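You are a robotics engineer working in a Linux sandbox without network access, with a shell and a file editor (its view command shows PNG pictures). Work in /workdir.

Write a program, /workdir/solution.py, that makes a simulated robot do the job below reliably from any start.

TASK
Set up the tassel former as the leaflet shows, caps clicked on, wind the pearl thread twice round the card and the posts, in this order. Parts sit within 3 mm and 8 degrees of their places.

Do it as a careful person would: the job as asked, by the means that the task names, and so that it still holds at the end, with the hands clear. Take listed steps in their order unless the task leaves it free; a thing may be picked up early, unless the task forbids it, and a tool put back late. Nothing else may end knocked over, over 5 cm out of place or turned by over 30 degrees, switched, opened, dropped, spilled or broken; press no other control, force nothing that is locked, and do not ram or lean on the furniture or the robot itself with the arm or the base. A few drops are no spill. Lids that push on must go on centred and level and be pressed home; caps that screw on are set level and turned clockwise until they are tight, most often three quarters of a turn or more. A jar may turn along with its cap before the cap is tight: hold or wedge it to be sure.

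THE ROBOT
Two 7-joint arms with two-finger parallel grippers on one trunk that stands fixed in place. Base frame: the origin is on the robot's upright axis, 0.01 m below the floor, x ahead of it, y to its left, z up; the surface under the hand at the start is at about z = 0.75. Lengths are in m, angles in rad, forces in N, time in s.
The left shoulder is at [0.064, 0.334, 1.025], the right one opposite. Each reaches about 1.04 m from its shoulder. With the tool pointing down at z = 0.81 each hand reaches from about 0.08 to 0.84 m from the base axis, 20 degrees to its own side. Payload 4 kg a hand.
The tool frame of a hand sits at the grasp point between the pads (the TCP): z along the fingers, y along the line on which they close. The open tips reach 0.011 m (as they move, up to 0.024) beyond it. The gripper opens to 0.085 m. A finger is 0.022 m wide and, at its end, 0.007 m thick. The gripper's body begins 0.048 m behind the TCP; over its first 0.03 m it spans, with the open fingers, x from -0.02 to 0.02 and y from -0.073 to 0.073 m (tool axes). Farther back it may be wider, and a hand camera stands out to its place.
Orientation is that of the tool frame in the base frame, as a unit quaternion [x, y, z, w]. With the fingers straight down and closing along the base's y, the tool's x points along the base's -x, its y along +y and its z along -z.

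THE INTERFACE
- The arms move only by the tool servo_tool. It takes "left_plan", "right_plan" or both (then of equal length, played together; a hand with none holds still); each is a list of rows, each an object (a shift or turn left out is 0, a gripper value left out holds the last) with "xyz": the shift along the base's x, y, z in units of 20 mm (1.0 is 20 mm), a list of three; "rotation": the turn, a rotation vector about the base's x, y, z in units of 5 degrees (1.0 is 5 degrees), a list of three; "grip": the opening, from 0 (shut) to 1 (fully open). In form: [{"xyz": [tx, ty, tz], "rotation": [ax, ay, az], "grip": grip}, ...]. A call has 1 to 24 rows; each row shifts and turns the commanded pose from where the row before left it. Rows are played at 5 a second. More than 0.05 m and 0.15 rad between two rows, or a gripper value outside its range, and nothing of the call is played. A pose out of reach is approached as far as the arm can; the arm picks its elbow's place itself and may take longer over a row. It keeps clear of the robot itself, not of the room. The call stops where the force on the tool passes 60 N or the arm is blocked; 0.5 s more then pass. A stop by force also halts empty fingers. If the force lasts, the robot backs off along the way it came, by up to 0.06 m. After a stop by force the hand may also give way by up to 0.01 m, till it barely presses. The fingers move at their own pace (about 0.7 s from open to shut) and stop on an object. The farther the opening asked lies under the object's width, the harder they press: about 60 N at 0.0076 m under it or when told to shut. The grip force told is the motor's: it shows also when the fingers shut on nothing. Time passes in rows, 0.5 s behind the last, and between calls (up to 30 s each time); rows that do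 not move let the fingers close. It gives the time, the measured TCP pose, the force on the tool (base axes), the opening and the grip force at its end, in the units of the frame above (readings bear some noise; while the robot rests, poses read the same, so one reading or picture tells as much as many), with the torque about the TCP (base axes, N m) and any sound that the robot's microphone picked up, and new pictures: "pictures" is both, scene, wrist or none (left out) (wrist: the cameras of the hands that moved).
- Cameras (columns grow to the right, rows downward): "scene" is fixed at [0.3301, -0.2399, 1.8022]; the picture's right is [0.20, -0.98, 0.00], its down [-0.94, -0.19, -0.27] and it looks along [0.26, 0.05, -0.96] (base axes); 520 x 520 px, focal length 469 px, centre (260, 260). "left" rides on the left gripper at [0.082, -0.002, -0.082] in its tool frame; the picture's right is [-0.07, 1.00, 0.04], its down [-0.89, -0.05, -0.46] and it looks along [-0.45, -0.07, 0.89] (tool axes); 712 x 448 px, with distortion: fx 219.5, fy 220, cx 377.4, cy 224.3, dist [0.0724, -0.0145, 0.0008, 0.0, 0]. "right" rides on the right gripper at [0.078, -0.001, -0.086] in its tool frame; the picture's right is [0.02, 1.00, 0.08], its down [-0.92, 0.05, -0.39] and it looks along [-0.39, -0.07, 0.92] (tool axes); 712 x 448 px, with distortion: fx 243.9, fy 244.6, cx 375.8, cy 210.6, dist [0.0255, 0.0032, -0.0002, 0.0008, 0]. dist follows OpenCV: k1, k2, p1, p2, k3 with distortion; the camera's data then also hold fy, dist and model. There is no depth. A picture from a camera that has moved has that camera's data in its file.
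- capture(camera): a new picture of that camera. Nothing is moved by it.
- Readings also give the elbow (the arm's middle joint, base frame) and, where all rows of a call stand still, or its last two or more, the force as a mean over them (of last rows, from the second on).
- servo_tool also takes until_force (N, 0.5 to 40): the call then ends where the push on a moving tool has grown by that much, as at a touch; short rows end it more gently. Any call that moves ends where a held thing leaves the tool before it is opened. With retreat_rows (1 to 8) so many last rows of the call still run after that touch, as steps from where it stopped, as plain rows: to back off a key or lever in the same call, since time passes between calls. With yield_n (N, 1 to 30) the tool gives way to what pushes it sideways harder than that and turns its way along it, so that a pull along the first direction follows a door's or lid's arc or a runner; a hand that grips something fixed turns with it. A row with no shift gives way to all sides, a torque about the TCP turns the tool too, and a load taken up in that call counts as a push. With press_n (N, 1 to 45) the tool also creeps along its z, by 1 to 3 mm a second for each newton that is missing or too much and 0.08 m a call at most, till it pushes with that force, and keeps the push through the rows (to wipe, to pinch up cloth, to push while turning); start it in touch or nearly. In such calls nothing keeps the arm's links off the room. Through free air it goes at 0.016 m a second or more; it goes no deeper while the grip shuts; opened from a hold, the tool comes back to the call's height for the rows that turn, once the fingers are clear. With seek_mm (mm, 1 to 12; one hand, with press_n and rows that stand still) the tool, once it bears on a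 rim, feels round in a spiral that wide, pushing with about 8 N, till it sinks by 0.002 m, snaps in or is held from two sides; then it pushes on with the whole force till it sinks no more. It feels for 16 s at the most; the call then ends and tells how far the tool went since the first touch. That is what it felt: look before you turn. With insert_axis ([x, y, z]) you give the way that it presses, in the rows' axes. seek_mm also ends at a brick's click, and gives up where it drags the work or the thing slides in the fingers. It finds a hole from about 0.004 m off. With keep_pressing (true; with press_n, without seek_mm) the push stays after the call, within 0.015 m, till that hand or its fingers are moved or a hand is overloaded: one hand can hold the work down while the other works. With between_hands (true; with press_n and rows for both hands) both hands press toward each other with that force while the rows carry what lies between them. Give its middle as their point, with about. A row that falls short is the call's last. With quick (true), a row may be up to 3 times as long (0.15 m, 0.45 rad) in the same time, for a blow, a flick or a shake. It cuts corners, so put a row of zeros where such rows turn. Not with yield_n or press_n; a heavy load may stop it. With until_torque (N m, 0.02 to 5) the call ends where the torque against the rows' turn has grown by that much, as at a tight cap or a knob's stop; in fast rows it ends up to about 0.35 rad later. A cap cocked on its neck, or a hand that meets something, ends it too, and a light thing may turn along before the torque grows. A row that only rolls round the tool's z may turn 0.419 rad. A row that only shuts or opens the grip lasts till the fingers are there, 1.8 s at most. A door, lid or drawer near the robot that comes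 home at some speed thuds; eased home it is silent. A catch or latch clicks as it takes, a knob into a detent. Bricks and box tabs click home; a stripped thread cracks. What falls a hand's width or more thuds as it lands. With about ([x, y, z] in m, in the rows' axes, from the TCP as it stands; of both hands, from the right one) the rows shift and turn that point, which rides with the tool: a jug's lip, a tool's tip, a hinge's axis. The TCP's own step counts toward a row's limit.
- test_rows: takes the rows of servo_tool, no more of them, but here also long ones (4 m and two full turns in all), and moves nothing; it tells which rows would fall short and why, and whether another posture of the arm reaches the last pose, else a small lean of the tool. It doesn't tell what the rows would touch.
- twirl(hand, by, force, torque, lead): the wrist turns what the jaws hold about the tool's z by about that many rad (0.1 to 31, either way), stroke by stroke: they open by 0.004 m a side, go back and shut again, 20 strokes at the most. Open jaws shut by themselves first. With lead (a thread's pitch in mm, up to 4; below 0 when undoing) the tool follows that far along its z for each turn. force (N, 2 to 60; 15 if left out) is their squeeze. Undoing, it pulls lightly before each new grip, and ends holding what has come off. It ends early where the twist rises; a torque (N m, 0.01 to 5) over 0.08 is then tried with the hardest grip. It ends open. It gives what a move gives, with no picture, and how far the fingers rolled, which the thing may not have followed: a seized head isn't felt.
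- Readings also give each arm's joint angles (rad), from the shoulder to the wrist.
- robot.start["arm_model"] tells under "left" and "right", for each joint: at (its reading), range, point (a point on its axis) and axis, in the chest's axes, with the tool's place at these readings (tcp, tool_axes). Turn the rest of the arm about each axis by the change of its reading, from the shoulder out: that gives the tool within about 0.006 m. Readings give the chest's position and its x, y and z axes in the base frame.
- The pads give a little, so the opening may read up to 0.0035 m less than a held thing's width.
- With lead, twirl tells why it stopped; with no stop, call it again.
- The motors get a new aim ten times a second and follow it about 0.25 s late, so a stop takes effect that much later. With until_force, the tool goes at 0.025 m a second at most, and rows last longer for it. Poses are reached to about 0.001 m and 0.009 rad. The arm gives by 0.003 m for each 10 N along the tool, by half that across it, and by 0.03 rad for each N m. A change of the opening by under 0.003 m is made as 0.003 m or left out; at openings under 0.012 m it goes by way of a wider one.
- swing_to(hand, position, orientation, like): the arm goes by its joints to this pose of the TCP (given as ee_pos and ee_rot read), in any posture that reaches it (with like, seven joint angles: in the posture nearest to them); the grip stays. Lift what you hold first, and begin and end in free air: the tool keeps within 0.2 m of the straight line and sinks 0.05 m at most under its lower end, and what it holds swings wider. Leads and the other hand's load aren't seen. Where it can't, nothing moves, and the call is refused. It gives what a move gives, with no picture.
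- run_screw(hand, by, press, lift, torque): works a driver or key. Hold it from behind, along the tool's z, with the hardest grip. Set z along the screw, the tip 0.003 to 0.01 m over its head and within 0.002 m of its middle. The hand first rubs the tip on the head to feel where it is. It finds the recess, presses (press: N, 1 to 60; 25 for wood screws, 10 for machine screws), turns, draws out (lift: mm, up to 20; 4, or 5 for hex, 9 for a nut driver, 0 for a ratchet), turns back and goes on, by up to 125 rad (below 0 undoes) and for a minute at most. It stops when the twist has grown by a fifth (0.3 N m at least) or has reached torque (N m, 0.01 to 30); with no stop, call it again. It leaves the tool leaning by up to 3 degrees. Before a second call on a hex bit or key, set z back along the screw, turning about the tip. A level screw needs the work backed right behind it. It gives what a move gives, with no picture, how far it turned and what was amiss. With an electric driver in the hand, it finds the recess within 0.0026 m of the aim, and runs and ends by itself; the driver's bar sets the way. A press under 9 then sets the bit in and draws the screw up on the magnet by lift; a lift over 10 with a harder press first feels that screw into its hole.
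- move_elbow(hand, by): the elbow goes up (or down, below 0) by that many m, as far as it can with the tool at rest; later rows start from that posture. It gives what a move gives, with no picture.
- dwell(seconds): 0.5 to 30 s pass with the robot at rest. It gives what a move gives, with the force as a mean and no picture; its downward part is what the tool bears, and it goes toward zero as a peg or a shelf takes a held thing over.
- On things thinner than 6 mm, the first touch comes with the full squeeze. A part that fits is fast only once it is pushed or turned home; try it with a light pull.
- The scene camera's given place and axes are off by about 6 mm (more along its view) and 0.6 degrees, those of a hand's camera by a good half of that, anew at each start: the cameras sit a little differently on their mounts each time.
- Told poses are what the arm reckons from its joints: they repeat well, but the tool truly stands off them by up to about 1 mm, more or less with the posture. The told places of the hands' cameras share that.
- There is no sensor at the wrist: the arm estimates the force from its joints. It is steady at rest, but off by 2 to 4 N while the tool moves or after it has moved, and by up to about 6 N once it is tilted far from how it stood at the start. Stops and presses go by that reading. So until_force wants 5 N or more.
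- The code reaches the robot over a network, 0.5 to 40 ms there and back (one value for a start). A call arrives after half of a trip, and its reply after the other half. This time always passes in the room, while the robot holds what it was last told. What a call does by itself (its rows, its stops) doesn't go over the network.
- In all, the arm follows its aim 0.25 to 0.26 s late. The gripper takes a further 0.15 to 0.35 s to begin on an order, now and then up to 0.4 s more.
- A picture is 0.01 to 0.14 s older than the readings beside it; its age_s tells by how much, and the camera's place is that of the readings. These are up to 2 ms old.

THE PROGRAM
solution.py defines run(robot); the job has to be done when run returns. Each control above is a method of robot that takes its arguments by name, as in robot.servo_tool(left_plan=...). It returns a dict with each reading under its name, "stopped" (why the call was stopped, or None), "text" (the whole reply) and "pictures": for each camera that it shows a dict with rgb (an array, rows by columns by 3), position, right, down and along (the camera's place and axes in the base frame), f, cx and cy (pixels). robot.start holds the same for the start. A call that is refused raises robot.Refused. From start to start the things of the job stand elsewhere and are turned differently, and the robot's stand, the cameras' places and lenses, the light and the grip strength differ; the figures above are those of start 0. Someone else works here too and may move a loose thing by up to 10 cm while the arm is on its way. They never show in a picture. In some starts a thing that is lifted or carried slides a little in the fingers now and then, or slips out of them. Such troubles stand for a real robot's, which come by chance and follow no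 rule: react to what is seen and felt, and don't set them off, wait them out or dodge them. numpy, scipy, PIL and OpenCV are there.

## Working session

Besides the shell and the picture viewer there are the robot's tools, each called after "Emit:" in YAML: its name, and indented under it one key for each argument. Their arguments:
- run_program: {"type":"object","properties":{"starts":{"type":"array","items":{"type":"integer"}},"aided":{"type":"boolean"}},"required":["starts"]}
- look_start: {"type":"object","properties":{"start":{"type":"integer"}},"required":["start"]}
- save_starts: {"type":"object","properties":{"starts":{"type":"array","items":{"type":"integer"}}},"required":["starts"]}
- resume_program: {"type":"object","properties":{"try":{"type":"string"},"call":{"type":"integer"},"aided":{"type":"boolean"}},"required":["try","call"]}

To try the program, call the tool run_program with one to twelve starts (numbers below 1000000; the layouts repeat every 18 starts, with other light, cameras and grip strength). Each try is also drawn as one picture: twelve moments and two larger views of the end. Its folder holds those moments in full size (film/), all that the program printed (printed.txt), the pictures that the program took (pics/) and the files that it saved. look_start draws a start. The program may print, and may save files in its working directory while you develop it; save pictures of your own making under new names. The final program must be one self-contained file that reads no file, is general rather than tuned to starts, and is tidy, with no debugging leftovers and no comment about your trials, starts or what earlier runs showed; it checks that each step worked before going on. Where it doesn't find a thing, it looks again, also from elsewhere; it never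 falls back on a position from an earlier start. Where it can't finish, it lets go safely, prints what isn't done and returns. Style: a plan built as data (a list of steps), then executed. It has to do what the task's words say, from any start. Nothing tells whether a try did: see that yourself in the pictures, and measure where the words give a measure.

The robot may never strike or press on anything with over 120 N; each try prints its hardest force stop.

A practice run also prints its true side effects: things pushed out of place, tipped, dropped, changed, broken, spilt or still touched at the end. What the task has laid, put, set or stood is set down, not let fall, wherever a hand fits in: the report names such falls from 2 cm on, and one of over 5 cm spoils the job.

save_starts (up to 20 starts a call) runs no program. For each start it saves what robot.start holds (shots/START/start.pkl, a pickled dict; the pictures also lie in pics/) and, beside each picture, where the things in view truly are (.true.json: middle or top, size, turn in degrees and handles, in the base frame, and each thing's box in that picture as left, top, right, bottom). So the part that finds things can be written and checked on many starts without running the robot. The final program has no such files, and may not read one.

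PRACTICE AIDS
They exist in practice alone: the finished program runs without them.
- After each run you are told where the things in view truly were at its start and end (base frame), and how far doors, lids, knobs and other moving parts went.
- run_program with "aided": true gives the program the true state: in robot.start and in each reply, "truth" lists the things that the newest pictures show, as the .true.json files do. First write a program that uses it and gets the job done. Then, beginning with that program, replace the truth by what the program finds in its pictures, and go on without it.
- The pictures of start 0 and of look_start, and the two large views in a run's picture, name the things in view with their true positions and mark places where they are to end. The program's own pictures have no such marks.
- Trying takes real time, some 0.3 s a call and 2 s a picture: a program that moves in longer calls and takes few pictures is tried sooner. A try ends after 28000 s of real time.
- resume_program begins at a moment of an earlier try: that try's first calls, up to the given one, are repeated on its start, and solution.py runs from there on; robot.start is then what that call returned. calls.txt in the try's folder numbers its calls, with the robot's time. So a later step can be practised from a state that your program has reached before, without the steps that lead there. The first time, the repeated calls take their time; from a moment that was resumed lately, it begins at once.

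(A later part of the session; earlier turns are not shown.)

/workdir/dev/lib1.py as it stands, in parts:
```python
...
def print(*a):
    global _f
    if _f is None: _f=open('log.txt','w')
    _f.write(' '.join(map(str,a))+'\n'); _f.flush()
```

View /workdir/v/a.png

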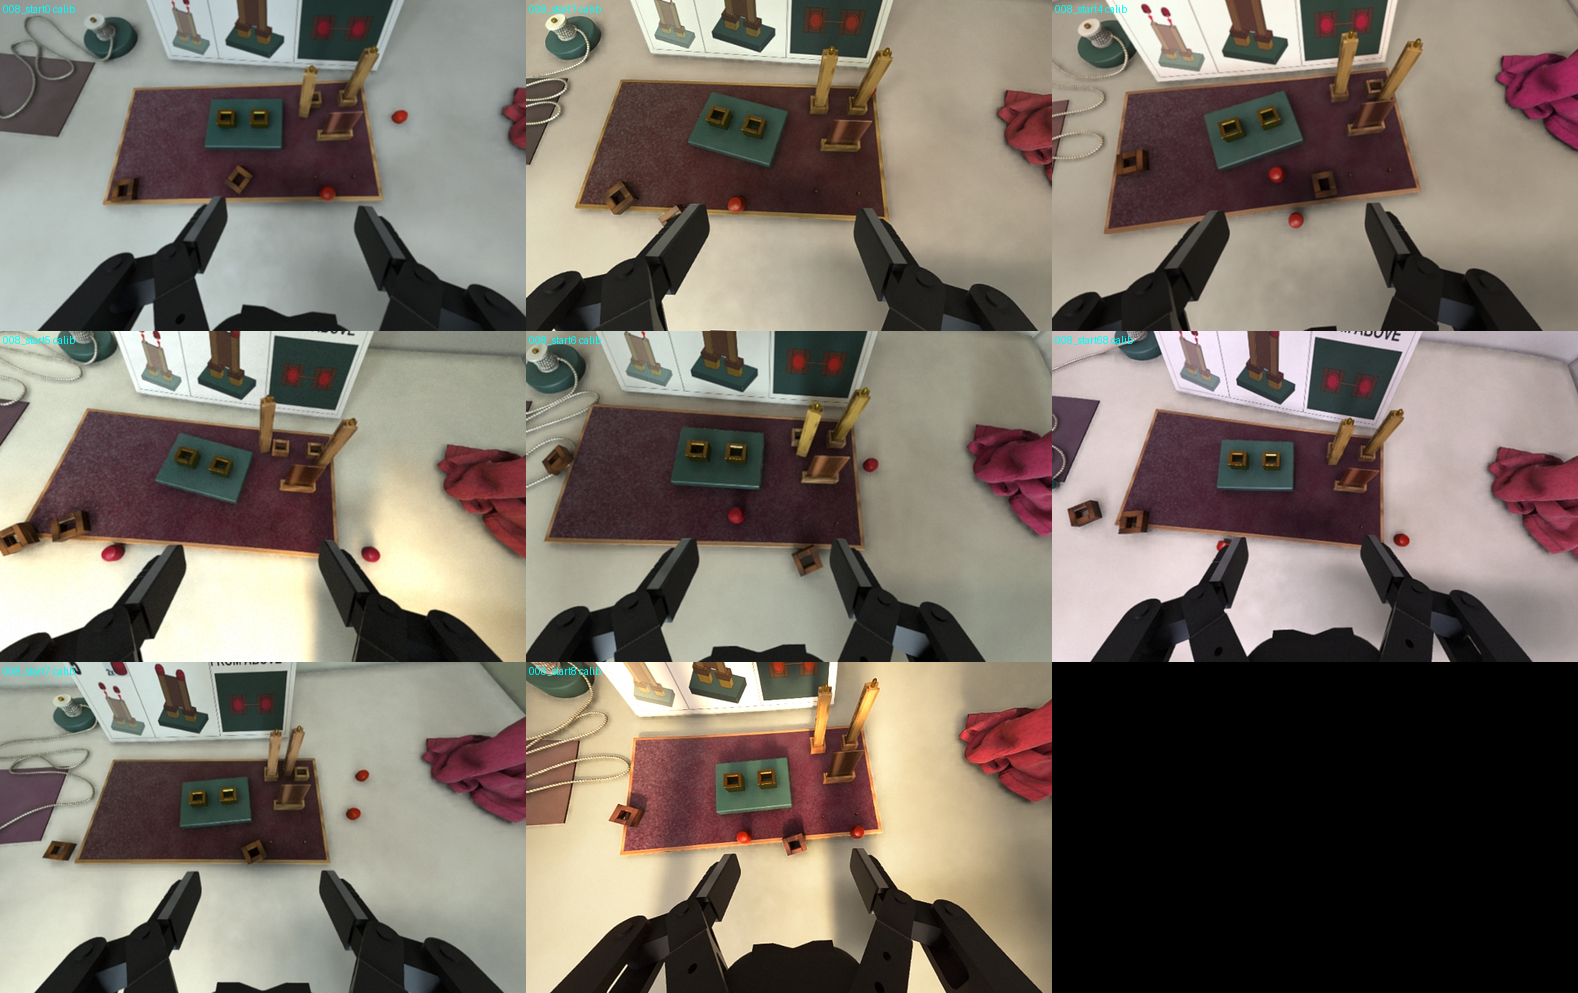

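View /workdir/v/b.png

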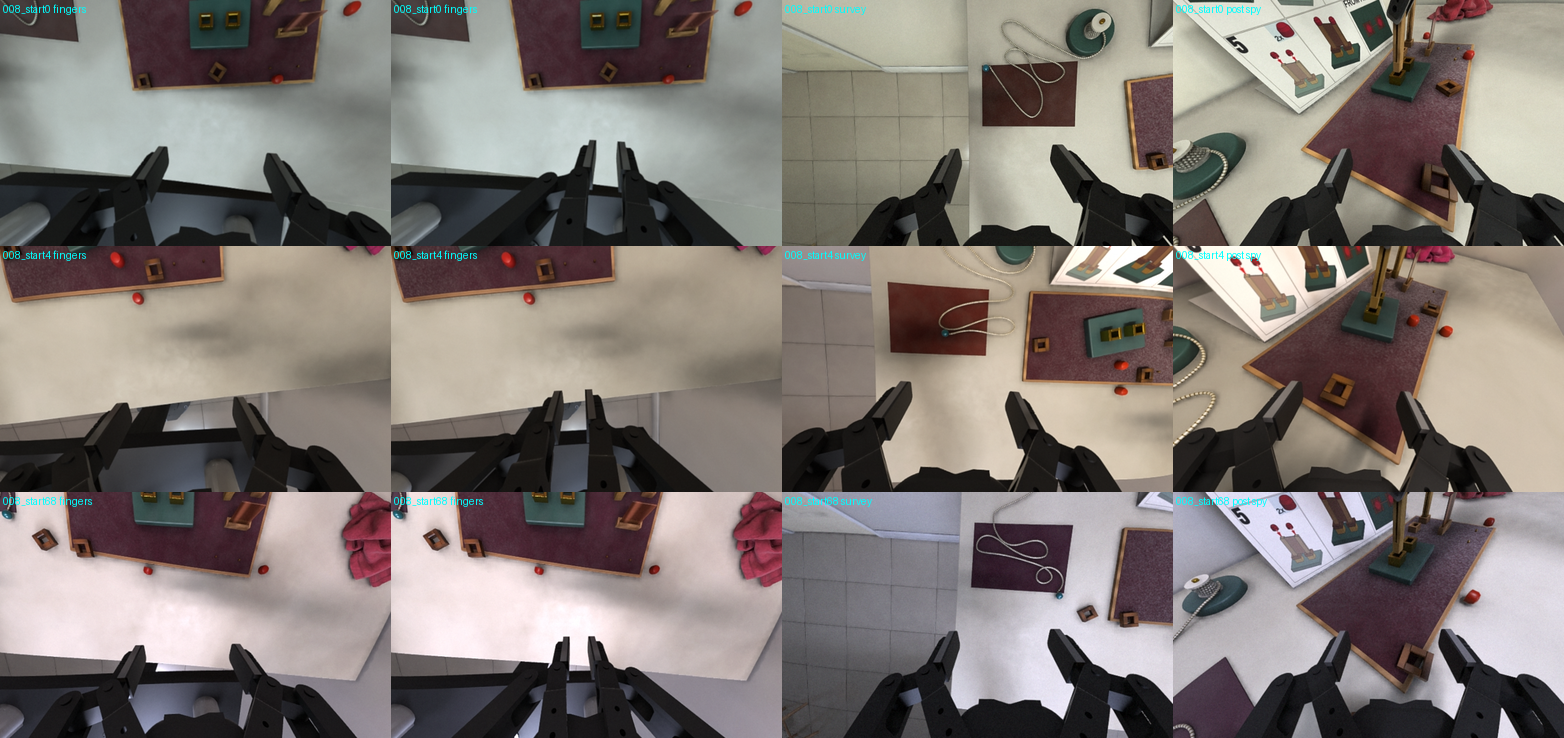

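```bash
cd /workdir; ls; ls dev runs; cat dev/lib1.py; cat dev/e5.py
```

```text
dev
pics
runs
shots
solution.py
start0
v
dev:
e1.py
e2.py
e3.py
e4.py
e5.py
kin.py
lib0.py
lib1.py
mont.py
multi.py
tags.py
truth.py

runs:
002_start14
004_start0
004_start4
005_start2
006_start2
007_start2
008_start0
008_start1
008_start4
008_start5
008_start6
008_start68
008_start7
008_start8
import numpy as np, pickle, time
from scipy.spatial.transform import Rotation as Rot
import cv2
Z=np.array([0,0,1.])
def wrap(a,p=360): return (a+p/2)%p-p/2
def att(psi,th,roll=0):
    return Rot.from_euler('ZXY',[psi,roll,-th],degrees=True).as_matrix()@np.diag([1.,-1,-1])
def tipz(g): return np.sqrt(0.0575**2-(g/2-0.0055)**2)-0.0332
def find(tr,name): return [t for t in tr if t['name']==name]
LOG=[]
class Hand:
    def __init__(s,robot,h):
        s.r=robot;s.h=h;s.last=robot.start
        s.p=s.pos(); R=s.R(); e=Rot.from_matrix(R@np.diag([1.,-1,-1])).as_euler('ZXY',degrees=True); s.a=np.array([e[0],-e[2],e[1]])
    def pos(s): return np.array(s.last[s.h+'_ee_pos'])
    def R(s): return Rot.from_quat(s.last[s.h+'_ee_rot']).as_matrix()
    def F(s): return np.array(s.last[s.h+'_ft_force'])
    def gap(s): return s.last[s.h+'_finger_gap']
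    def swing(s,p,a):
        a=np.array(list(a)+[0])[:3]
        s.last=s.r.swing_to(hand=s.h,position=list(p),orientation=list(Rot.from_matrix(att(*a)).as_quat()),like=[-0.8,0.85,-1.8,1.9,1.15,1.4,-1.15])
        s.p=np.array(p,float);s.a=a.astype(float)
    def extra(s):
        return {k:v for k,v in s.last.items() if not k.startswith(('left_','right_','left joints','right joints','chest','text','truth','pictures','clock')) and v}
    def go(s,p,a=None,grip=None,step=0.04,rstep=7,**kw):
        a=s.a if a is None else np.array(list(a)+[0],float)[:3]; p=np.array(p,float)
        n=max(1,int(np.ceil(np.linalg.norm(p-s.p)/step)),int(np.ceil(np.abs(a-s.a).sum()/rstep)))
        return s.path([(s.p+(p-s.p)*i/n,s.a+(a-s.a)*i/n) for i in range(1,n+1)],grip,**kw)
    def path(s,poses,grip=None,**kw):
        goal=poses[-1][0]
        while poses:
            rows=[];pp,pa=s.p,s.a
            for q,b in poses[:24]:
                row={'xyz':list((q-pp)/0.02),'rotation':list(Rot.from_matrix(att(*b)@att(*pa).T).as_rotvec(degrees=True)/5)}
                if grip is not None: row['grip']=float(np.clip(grip/0.085,0,1))
                rows.append(row);pp,pa=q,b
            poses=poses[24:]
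            s.last=s.r.servo_tool(**{s.h+'_plan':rows},**kw)
            if s.last['stopped']:
                d=pp-s.p; f=np.clip((s.pos()-s.p)@d/max(d@d,1e-12),-1,1); s.p=s.p+f*d; s.a=s.a+f*(pa-s.a); break
            s.p,s.a=pp,pa
        print(f"t={s.last['clock']:.1f}",s.h,np.round(s.pos(),4),'err',np.round((s.pos()-goal)*1000,1),np.round(Rot.from_matrix(s.R()@att(*s.a).T).as_rotvec(degrees=True),1),'F',s.F(),'gap',s.gap(),str(s.extra()).replace('the force on the tool changed by as much as was asked; the commanded pose now lies on the row\'s line, as far along as the tool got','touch')[:200])
        if any('out of reach' in k for k in s.last): save(); raise RuntimeError('reach '+str(s.last[s.h+'_joint angles']))
        return s.last['stopped']
    def grip(s,w):
        s.last=s.r.servo_tool(**{s.h+'_plan':[{'grip':float(np.clip(w/0.085,0,1))}]})
        print('  grip',w,s.gap(),s.last[s.h+'_grasp_force'],s.F(),s.extra())
    def snap(s,tag='',cam=None):
        cam=cam or s.h
        r=s.r.capture(camera=cam); d=dict(r['pictures'][cam]); d.update(tag=tag,cam=cam,truth=r.get('truth'),p=s.pos(),R=s.R(),gap=s.gap())
        LOG.append(d); return d['truth']
    def tcp(s,G,a,gap,depth):
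        return np.array(G)-att(*a)[:,2]*(tipz(gap)-depth)
def save(): pickle.dump(LOG,open('log.pkl','wb'))
def show(tr,*names):
    for n in names:
        print('     TRUE',n[-6:],*[(t['centre'],t.get('yaw'),t.get('tilt')) for t in find(tr,n)])
_f=None
def print(*a):
    global _f
    if _f is None: _f=open('log.txt','w')
    _f.write(' '.join(map(str,a))+'\n'); _f.flush()
def run(robot):
    try: run2(robot)
    finally: save()
def run2(robot):
    L=Hand(robot,'left');H=Hand(robot,'right')
    L.swing([0.42,0.25,1.0],(0,12)); H.swing([0.42,-0.25,1.0],(0,12))
    for h in (L,H):
        h.snap('fingers'); h.grip(0.02); h.snap('fingers'); h.grip(0.085)
    tr=H.snap('scene',cam='scene')
    cam=np.array([0.08,0,-0.083])
    def eye(h,p,a,tag):
        h.go(np.array(p)-att(*a)@cam,a); return h.snap(tag)
    eye(L,[0.62,0.3,1.1],(0,25),'survey'); L.go([0.42,0.3,1.0])
    tr=eye(H,[0.55,-0.17,1.15],(0,22),'survey')
    s=find(tr,'maroon winding board')[0]['size'][0]/0.48
    st=find(tr,'winding stand')[0]; c=np.array(st['centre']); z0=st['foot_top_z'][0]; c[2]=z0
    ps=wrap(st['yaw']-90,180); u=np.array([-np.sin(np.radians(ps)),np.cos(np.radians(ps)),0])
    A=(ps,30)
    for o,a in [((-0.08,0.12,0.29),(-30,25)),((0.0,0.02,0.29),(80,25)),((-0.06,-0.22,0.30),(30,20)),((-0.14,-0.08,0.29),(0,40)),((0,0,0.29),(0,25)),((-0.01,0,0.19),(0,25))]:
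        tr=eye(H,c+o,a,'calib')
    H.go([*H.p[:2],z0+0.18])
    def stand():
        t=find(H.snap('x'),'winding stand')[0]; return np.array([*t['centre'][:2],z0])
    def near(tr,name,p): return min(find(tr,name),key=lambda t:np.linalg.norm(np.array(t['centre'])-p))
    def held(tag,name):
        tr=H.snap(tag); t=near(tr,name,H.pos()); print('     HELD',tag,np.round(1000*H.R().T@(t['centre']-H.pos())),round(wrap(t['yaw']-H.a[0],90)),t['tilt'],H.gap())
        if H.gap()<0.001: show(tr,name); H.snap('lost',cam='scene')
        return H.gap()>0.001
    def ok(P,a): return np.linalg.norm(P-att(*a)[:,2]*0.3095-[0.064,-0.334,1.025])<0.725
    def spy(tag):
        eye(L,c+[-0.10,0.24,0.17],(-60,65),tag) if spy.far else L.snap(tag)
        spy.far=False
    spy.far=True
    def away():
        if not spy.far: L.go([0.42,0.3,1.0],(0,25)); spy.far=True
    tr0=tr
    for t,k in zip(sorted(find(tr,'grooved post'),key=lambda t:-t['centre'][1]),(1,-1)):
        p=np.array([*t['centre'][:2],z0])
        eye(H,p+[-0.08,-0.02,0.29],(0,30),'post look'); tr=eye(H,p+[-0.01,0.07,0.29],(0,30),'post look')
        t2=near(tr,'grooved post',t['centre']); print('     PICK',t['centre'],t2['centre']); t=t2
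        a=(wrap(t['yaw']-90,180),30); G=np.array(t['centre']); G[2]=t['foot_top_z'][0]+0.095*s
        w=0.018*s; P=H.tcp(G,a,w,0.012)
        H.go([*P[:2],z0+0.16],a,grip=w+0.012); H.snap('post')
        H.go(P,step=0.01,until_force=8); H.grip(0); held('post shut','grooved post')
        H.go(P+Z*0.05,step=0.015)
        if not held('post held','grooved post'): continue
        k=c+k*u*0.0298*s
        Q=H.tcp(k+Z*(0.036+0.095)*s,A,w,0.012)
        H.go([*Q[:2],H.p[2]],A,step=0.025); H.go(Q+Z*0.006,step=0.015); spy('post spy')
        if not held('post over','grooved post'): H.go([*H.p[:2],z0+0.18]); continue
        H.go(Q-Z*0.025,step=0.004,until_force=8)
        H.grip(w+0.01); H.go(H.p+Z*0.045,step=0.015); show(H.snap('post done'),'grooved post','winding stand')
    away()
    for t,k in zip(find(tr0,'post collar'),(1,-1)):
        p=np.array([*t['centre'][:2],z0])
        H.go([*H.p[:2],z0+0.18]); tr=eye(H,p+[-0.03,-0.03,0.29],(30,30),'collar look')
        t2=near(tr,'post collar',t['centre']); print('     PICK',t['centre'],t2['centre'],t2['tilt']); t=t2
        a=(wrap(t['yaw']-90-45,180)+45,30); G=np.array(t['centre']); G[2]+=0.0055
        w=0.0372*s; P=H.tcp(G,a,w,0.004)
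        if not ok(np.array([*P[:2],z0+0.19]),a): print('     SKIP'); continue
        H.go([*P[:2],z0+0.18],a,grip=w+0.014); H.go(P+Z*0.035,until_force=8); H.snap('collar')
        H.go(P,step=0.01,until_force=8); H.grip(0); held('collar shut','post collar')
        H.go([*H.p[:2],z0+0.18])
        if not held('collar held','post collar'): continue
        k=c+k*u*0.0298*s
        Q=H.tcp(k+Z*(0.128*s+0.011),A,w,0.004)
        H.go([*Q[:2],H.p[2]],A,step=0.025); H.go(Q+Z*0.012,step=0.015)
        if not held('collar over','post collar'): continue
        H.go(Q-Z*0.1,step=0.005,until_force=8)
        H.grip(w+0.008); H.go([*H.p[:2],z0+0.18],step=0.02); show(H.snap('collar done'),'post collar')
    t=find(tr0,'laminate former card')[0]; p=np.array([*t['centre'][:2],z0])
    H.go([*H.p[:2],z0+0.18])
    tr=eye(H,p+[-0.08,0,0.29],(40,25),'card look'); t2=near(tr,'laminate former card',p); print('     PICK',t['centre'],t2['centre'],t2['tilt']); t=t2
    a=(wrap(t['yaw']-90,180)+90,25); G=np.array(t['centre']); G[2]=t['foot_top_z'][1]-0.007; A2=(ps+90,25)
    P=H.tcp(G,a,0.002,0.004)
    H.go([*P[:2],z0+0.18],a,grip=0.02); H.go(P+Z*0.03); H.snap('card')
    H.go(P,step=0.01,until_force=8); H.grip(0); held('card shut','laminate former card')
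    Q=H.tcp(c+Z*(0.128*s+0.08*s-0.007),A2,0.002,0.004)
    H.go([*P[:2],Q[2]+0.014],step=0.02); H.go(Q+Z*0.014,A2); H.go(Q+Z*0.004); spy('card spy')
    if held('card over','laminate former card'):
        H.go(Q-Z*0.085,step=0.005,until_force=8)
        H.grip(0.012); H.go([*H.p[:2],max(H.p[2],z0+0.18)],step=0.02); show(H.snap('card done'),'laminate former card'); spy('card done spy')
    away()
    for t,k in zip(find(tr0,'red post cap'),(1,-1)):
        p=np.array([*t['centre'][:2],z0])
        H.go([*H.p[:2],z0+0.19]); tr=eye(H,p+[-0.02,0,0.3],(0,30),'cap look')
        t2=near(tr,'red post cap',t['centre']); print('     PICK',t['centre'],t2['centre'],t2['tilt']); t=t2
        a=(0,30); G=np.array(t['centre']); G[2]=t['foot_top_z'][0]+0.013
        w=0.024*s; P=H.tcp(G,a,w,0.006)
        H.go([*P[:2],z0+0.18],a,grip=w+0.014); H.go(P+Z*0.035); H.snap('cap')
        if t['tilt']>20: continue
        H.go(P,step=0.01,until_force=8); H.grip(0); held('cap shut','red post cap')
        H.go([*H.p[:2],z0+0.19])
        if not held('cap held','red post cap'): continue
        k=c+k*u*0.0298*s
        Q=H.tcp(k+Z*(0.128*s+0.013),A,w,0.006)
        H.go([*Q[:2],H.p[2]],A,step=0.025); H.go(Q+Z*0.014,step=0.015)
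        if not held('cap over','red post cap'): continue
        H.go(Q-Z*0.005,step=0.003,until_force=6)
        if H.pos()[2]<Q[2]+0.005: H.path([(H.p,H.a)]*8,press_n=30,insert_axis=[0,0,-1]); H.p=H.pos()
        H.grip(w+0.008); H.go([*H.p[:2],z0+0.19],step=0.02); H.p=H.pos(); show(H.snap('cap done'),'red post cap')
```

```bash
cd /workdir; cat dev/kin.py dev/truth.py dev/mont.py dev/tags.py dev/multi.py; cat dev/e4.py
```

```text
import numpy as np,pickle
from scipy.spatial.transform import Rotation as Rot
from scipy.optimize import least_squares
from lib1 import att
M=pickle.load(open('/workdir/shots/0/start.pkl','rb'))['arm_model']
def fk(h,q):
    m=M[h]; R=np.eye(3); t=np.array([0,0,1.0247]); pts=[];ax=[]
    for p,a,q0,qi in zip(m['point'],m['axis'],m['at'],q):
        pts.append(R@p+t); ax.append(R@a)
        Q=Rot.from_rotvec(np.array(a)*(qi-q0)).as_matrix()
        t=t+R@(p-Q@p); R=R@Q
    return R@m['tcp']+t,R@np.array(m['tool_axes']).T,np.array(pts),np.array(ax)
def swivel(h,q):
    _,_,P,_=fk(h,q); w=P[5]-P[1]; w/=np.linalg.norm(w); side=np.cross(w,[0,0,1]); side/=np.linalg.norm(side); up=np.cross(side,w); e=P[3]-P[1]
    return np.degrees(np.arctan2(e@side,e@up))*(1 if h=='right' else -1)
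def ik(h,p,R,sw,q0):
    def f(q):
        t,Q,_,_=fk(h,q); return np.r_[t-p,0.3*Rot.from_matrix(Q@R.T).as_rotvec(),0.002*(swivel(h,q)-sw)]
    r=least_squares(f,q0); return r.x,np.abs(r.fun).max()
def follow(h,q,p0,a0,p1,a1,n=30):
    for i in range(1,n+1):
        p=np.array(p0)+(np.array(p1)-p0)*i/n; R=att(*(np.array(a0)+(np.array(a1)-a0)*i/n))
        for _ in range(2):
            t,Q,P,A=fk(h,q); J=np.r_[np.cross(A,t-P).T,A.T]; e=np.r_[p-t,Rot.from_matrix(R@Q.T).as_rotvec()]
            q=q+J.T@np.linalg.solve(J@J.T+1e-4*np.eye(6),e)
    return q
if __name__=='__main__':
    np.set_printoptions(precision=2,suppress=True,linewidth=200)
    for h,p,q0 in [('left',[0.5,0.25,1.0],[-0.6,1.0,-1.4,1.6,1,1.2,0]),('right',[0.5,-0.3,1.0],[-0.6,1.0,-1.4,1.6,1,1.2,0])]:
      for sw in (50,70):
        q,e=ik(h,p,att(0,20),sw,q0); print(h,sw,q,round(e,4),fk(h,q)[2][3])
    pp,pa=p,(0,20)
    for p,a in [([0.77,-0.23,0.86],(0,30)),([0.62,-0.25,0.8],(-20,30)),([0.7,-0.08,0.8],(20,30)),([0.47,-0.1,0.77],(-70,30)),([0.47,-0.1,0.77],(45,30)),([0.47,-0.1,0.77],(110,30)),([0.6,-0.4,0.83],(90,25)),([0.7,-0.08,0.96],(110,25)),([0.6,0.1,0.77],(30,30)),([0.5,-0.46,0.77],(0,30)),([0.45,-0.25,0.76],(0,65)),([0.45,-0.25,0.77],(0,-25)),([0.45,-0.25,0.77],(90,-25)),([0.45,-0.25,0.77],(90,65)),([0.5,-0.3,1.0],(0,20))]:
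        q=follow(h,q,pp,pa,p,a); pp,pa=p,a
        print(p,a,q,round(swivel(h,q)),fk(h,q)[2][3],fk(h,q)[2][5])
import json,pickle
def things(s):
    seen={}
    for c in ['scene','left','right']:
        for t in json.load(open(f'/workdir/shots/{s}/pics/000_{c}.true.json'))['things']:
            seen[(t['name'],str(t.get('centre',t.get('top'))))]=t
    return [t for k,t in sorted(seen.items())]
import sys
from PIL import Image, ImageDraw
# mont.py out cols scale [crop l,t,r,b|-] files...
out,cols,sc,crop=sys.argv[1],int(sys.argv[2]),float(sys.argv[3]),sys.argv[4]
ims=[]
for f in sys.argv[5:]:
    c=crop
    if '@' in f: f,c=f.split('@')
    im=Image.open(f).convert('RGB')
    if c!='-': im=im.crop(tuple(map(int,c.split(','))))
    im=im.resize((int(im.width*sc),int(im.height*sc)),Image.BICUBIC if sc>1 else Image.LANCZOS)
    ImageDraw.Draw(im).text((3,3),'/'.join(f.split('/')[-3:]),fill=(0,255,255))
    ims.append(im)
w=max(i.width for i in ims);h=max(i.height for i in ims)
M=Image.new('RGB',(w*cols,h*((len(ims)+cols-1)//cols)))
for k,i in enumerate(ims): M.paste(i,((k%cols)*w,(k//cols)*h))
M.save(out)
import sys,pickle
from PIL import Image, ImageDraw
# tags.py out log cols scale crop tag1,tag2
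out,log,cols,sc,crop,tags=sys.argv[1],sys.argv[2],int(sys.argv[3]),float(sys.argv[4]),sys.argv[5],sys.argv[6].split(',')
L=pickle.load(open(log+'/log.pkl','rb')); ims=[]
for i,d in enumerate(L):
    if d['tag'] in tags or str(i) in tags:
        im=Image.fromarray(d['rgb'])
        if crop!='-': im=im.crop(tuple(map(int,crop.split(','))))
        im=im.resize((int(im.width*sc),int(im.height*sc)),Image.BICUBIC if sc>1 else Image.LANCZOS)
        ImageDraw.Draw(im).text((3,3),f"{i} {d['tag']}",fill=(0,255,255)); ims.append(im)
w=max(i.width for i in ims);h=max(i.height for i in ims)
M=Image.new('RGB',(w*cols,h*((len(ims)+cols-1)//cols)))
for k,i in enumerate(ims): M.paste(i,((k%cols)*w,(k//cols)*h))
M.save(out)
import sys,pickle
from PIL import Image, ImageDraw
# multi.py out cols scale crop tag[:k],... dirs...
out,cols,sc,crop,tags=sys.argv[1],int(sys.argv[2]),float(sys.argv[3]),sys.argv[4],sys.argv[5].split(',')
ims=[]
for log in sys.argv[6:]:
    L=pickle.load(open(log+'/log.pkl','rb'))
    for t in tags:
        t,k=(t.split(':')+['0'])[:2]; c=[d for d in L if d['tag']==t]
        if len(c)<=int(k) or not c: continue
        im=Image.fromarray(c[int(k)]['rgb'])
        if crop!='-': im=im.crop(tuple(map(int,crop.split(','))))
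        im=im.resize((int(im.width*sc),int(im.height*sc)),Image.BICUBIC if sc>1 else Image.LANCZOS)
        ImageDraw.Draw(im).text((3,3),f"{log[5:]} {t}",fill=(0,255,255)); ims.append(im)
w=max(i.width for i in ims);h=max(i.height for i in ims)
M=Image.new('RGB',(w*cols,h*((len(ims)+cols-1)//cols)))
for k,i in enumerate(ims): M.paste(i,((k%cols)*w,(k//cols)*h))
M.save(out)
def run(robot):
    L=Hand(robot,'left');H=Hand(robot,'right')
    H.go([0.5,-0.35,1.0],(0,20))
    tr=H.snap('s',cam='scene')
    s=find(tr,'maroon winding board')[0]['size'][0]/0.48
    st=find(tr,'winding stand')[0]; c=np.array(st['centre']); z0=st['foot_top_z'][0]; c[2]=z0; zt=z0-0.01*s
    ps=wrap(st['yaw']-90,180); u=np.array([-np.sin(np.radians(ps)),np.cos(np.radians(ps)),0]); v=np.cross(u,Z)
    b=np.array(find(L.snap('bead'),'teal end bead')[0]['centre'])
    def pick(h,b,a):
        P=h.tcp(b+att(*a)[:,0]*0.003,a,0.018,0.0046)
        h.go([*P[:2],z0+0.18],a,grip=0.035); h.go(P+Z*0.03); h.snap('bead')
        h.go(P,step=0.01,until_force=8); h.grip(0.014); h.go(P+Z*0.04,step=0.01); h.snap('bead held')
        return P-b
    off=pick(L,b,(0,30))
    spot=c+np.array([-0.06,0.17,0.009])
    L.go(spot+off+Z*0.04,step=0.012); L.go(spot+off,step=0.005,until_force=8); L.grip(0.03); L.go(L.p+Z*0.12,step=0.02); L.snap('bead down')
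    L.go([0.45,0.33,1.0],(0,20)); H.snap('s',cam='scene')
    H.go([*spot[:2],z0+0.2],(30,30))
    b=np.array(find(H.snap('bead'),'teal end bead')[0]['centre'])
    pick(H,b,(40,30))
    A=np.array([ps,25,0]); off=H.tcp([0,0,0],A,0.018,0.0046)
    def at(ang,h):
        t=np.radians(ang); cs,sn=np.cos(t),np.sin(t); a=0.078 if cs>0 else 0.04
        r=(abs(cs/a)**4+abs(sn/0.105)**4)**-0.25
        return c+v*cs*r+u*sn*r+Z*h+off
    H.go(at(100,0.1),A,step=0.012)
    ang=100
    L.go(c+[-0.1,0.3,0.2],(-50,55))
    for end in [270,450,630,810,905]:
        pts=np.array([at(x,0.09) for x in np.arange(ang,end+1,1.)]); d=np.r_[0,np.cumsum(np.linalg.norm(np.diff(pts,axis=0),axis=1))]
        n=int(d[-1]/0.012); q=np.array([np.interp(np.linspace(0,d[-1],n+1)[1:],d,pts[:,i]) for i in range(3)]).T
        H.path([(x,A) for x in q]); ang=end
        show(H.snap('wind'),'winding stand','reel holder','teal end bead'); L.snap('side')
    e=c-v*0.075-u*0.02+Z*0.009
    H.go(e+off+Z*0.03,step=0.01); H.go(e+off,step=0.005,until_force=8); H.grip(0.03); H.go(H.p+[-0.02,0,0.15],step=0.02); H.snap('end'); L.snap('side')
    robot.dwell(seconds=5); show(H.snap('end'),'winding stand','reel holder','teal end bead'); L.snap('side')
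    H.go([0.5,-0.35,1.0],(0,20)); L.go([0.45,0.33,1.0],(0,20)); H.snap('s',cam='scene')
    save()
```

```bash
cd /workdir; python3 dev/multi.py v/a.png 3 0.9 - survey:1,calib:0,calib:4,calib:5,"post look:0","card look" runs/008_start0 runs/008_start4; python3 - <<'E'
import pickle
L=pickle.load(open('runs/008_start0/log.pkl','rb'))
for d in L:
    if d['tag']=='scene':
        for t in d['truth']: print(t)
print({k:v for k,v in L[8].items() if k not in('rgb','truth')})
E
```

```text
{'name': 'grooved post', 'centre': [0.647, -0.35, 0.815], 'size': [0.017, 0.013, 0.112], 'yaw': 81.0, 'tilt': 0, 'foot_top_z': [0.759, 0.871]}
{'name': 'post collar', 'centre': [0.522, -0.25, 0.764], 'size': [0.034, 0.031, 0.011], 'yaw': 148.0, 'tilt': 0, 'foot_top_z': [0.759, 0.77]}
{'name': 'grooved post', 'centre': [0.676, -0.425, 0.815], 'size': [0.017, 0.013, 0.112], 'yaw': 94.0, 'tilt': 0, 'foot_top_z': [0.759, 0.871]}
{'name': 'post collar', 'centre': [0.496, -0.068, 0.764], 'size': [0.034, 0.031, 0.011], 'yaw': -169.0, 'tilt': 0, 'foot_top_z': [0.759, 0.77]}
{'name': 'laminate former card', 'centre': [0.606, -0.401, 0.796], 'size': [0.044, 0.002, 0.074], 'yaw': -86.0, 'tilt': 3, 'foot_top_z': [0.759, 0.833]}
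{'name': 'red post cap', 'centre': [0.508, -0.388, 0.767], 'size': [0.022, 0.022, 0.017], 'yaw': 145.0, 'tilt': 0, 'foot_top_z': [0.759, 0.776]}
{'name': 'red post cap', 'centre': [0.648, -0.517, 0.758], 'size': [0.022, 0.022, 0.017], 'yaw': 19.0, 'tilt': 0, 'foot_top_z': [0.75, 0.766]}
{'name': 'pearl thread', 'centre': [0.758, 0.2, 0.753], 'corners': [[0.619, 0.209, 0.753], [0.786, 0.043, 0.771], [0.876, 0.262, 0.751], [0.763, 0.317, 0.759]], 'top_z': 0.773}
{'name': 'card', 'top': [0.619, -0.221, 0.831], 'size': [0.007, 0.074], 'yaw': 92.0}
{'name': 'maroon winding board', 'centre': [0.598, -0.245, 0.763], 'size': [0.445, 0.222, 0.026], 'yaw': -86.0, 'tilt': 0, 'foot_top_z': [0.75, 0.776]}
{'name': 'winding stand', 'centre': [0.62, -0.249, 0.776], 'size': [0.13, 0.093, 0.033], 'yaw': -88.0, 'tilt': 0, 'foot_top_z': [0.759, 0.792]}
{'name': 'teal end bead', 'centre': [0.759, 0.327, 0.759], 'size': [0.018, 0.018, 0.015], 'yaw': 110.0, 'tilt': 0, 'foot_top_z': [0.752, 0.767]}
{'position': array([ 0.6169, -0.2328,  1.0507]), 'right': array([ 0.9907, -0.1198, -0.0638]), 'down': array([-0.1223, -0.9918, -0.0378]), 'along': array([-0.0588,  0.0452, -0.9972]), 'f': 243.9, 'cx': 375.8, 'cy': 210.6, 'fy': 244.6, 'dist': array([ 0.0255,  0.0032, -0.0002,  0.0008,  0.    ]), 'model': 'radial', 'age_s': 0.042, 'tag': 'calib', 'cam': 'right', 'p': array([ 0.6127, -0.2657,  0.9401]), 'R': array([[ 1.58217527e-01,  9.84622465e-01,  7.40662925e-02],
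       [ 8.92281218e-01, -1.74695601e-01,  4.16311993e-01],
       [ 4.22849196e-01,  2.20107853e-04, -9.06200038e-01]]), 'gap': 0.0847}
```

View /workdir/v/a.png

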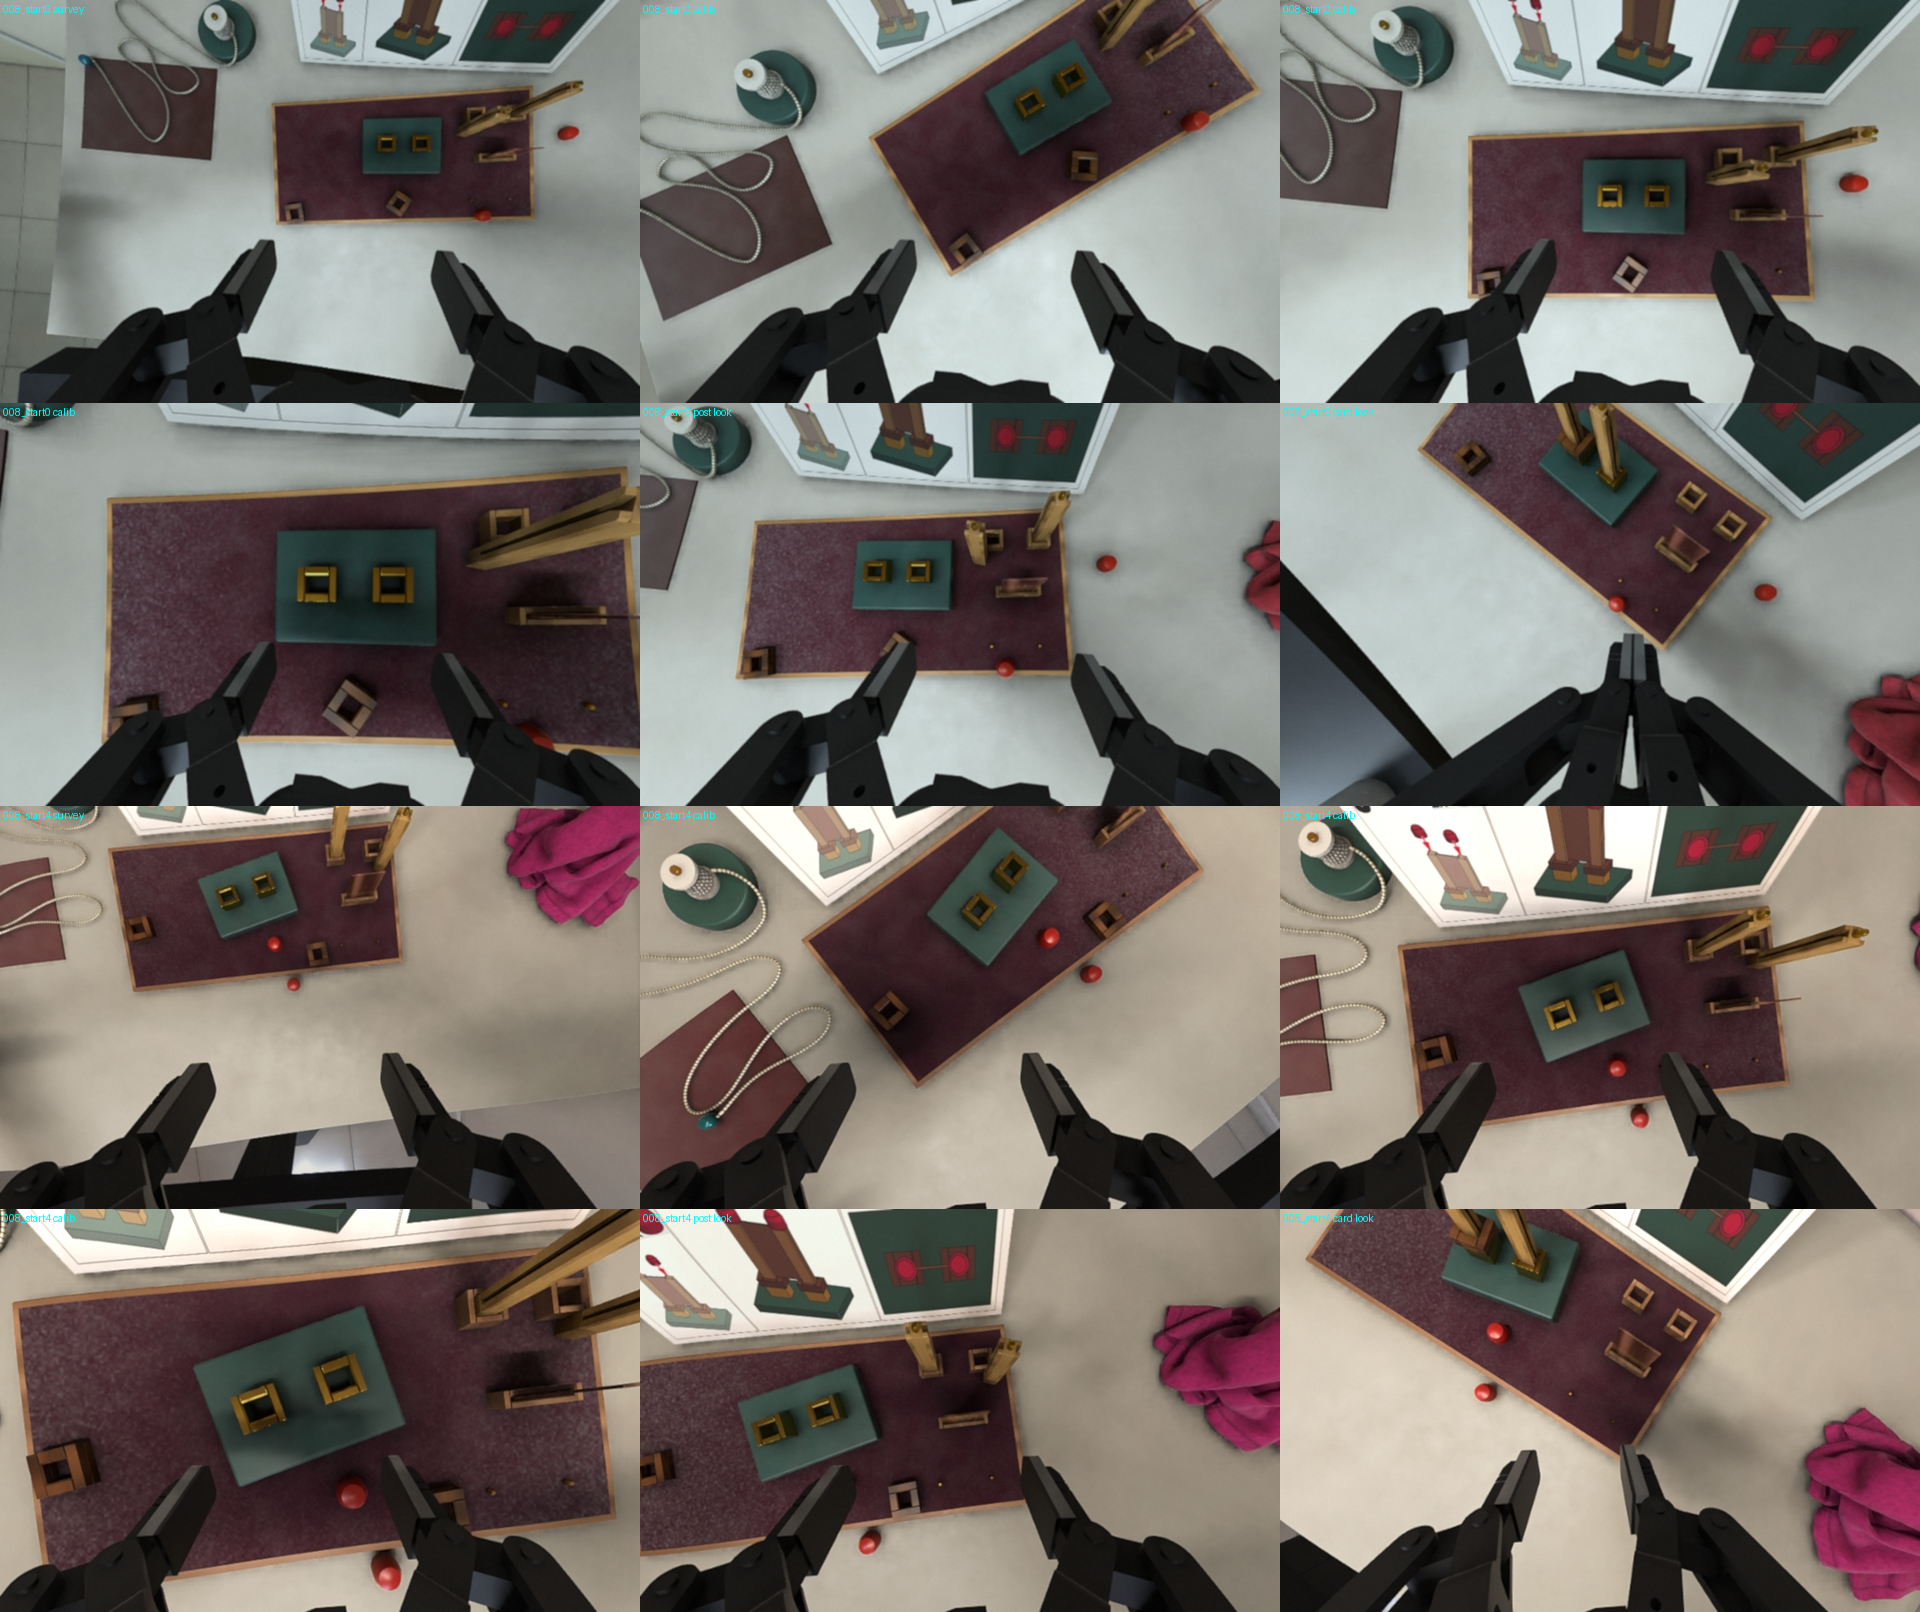

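```bash
cd /workdir; python3 dev/multi.py v/a.png 6 1.25 246,110,506,350 post,"post over",collar,"collar over",card,"card over","post:1","post over:1","collar:1","collar over:1",cap,"cap over" runs/008_start0 runs/008_start6 runs/008_start8
```

```text
(no output)
```

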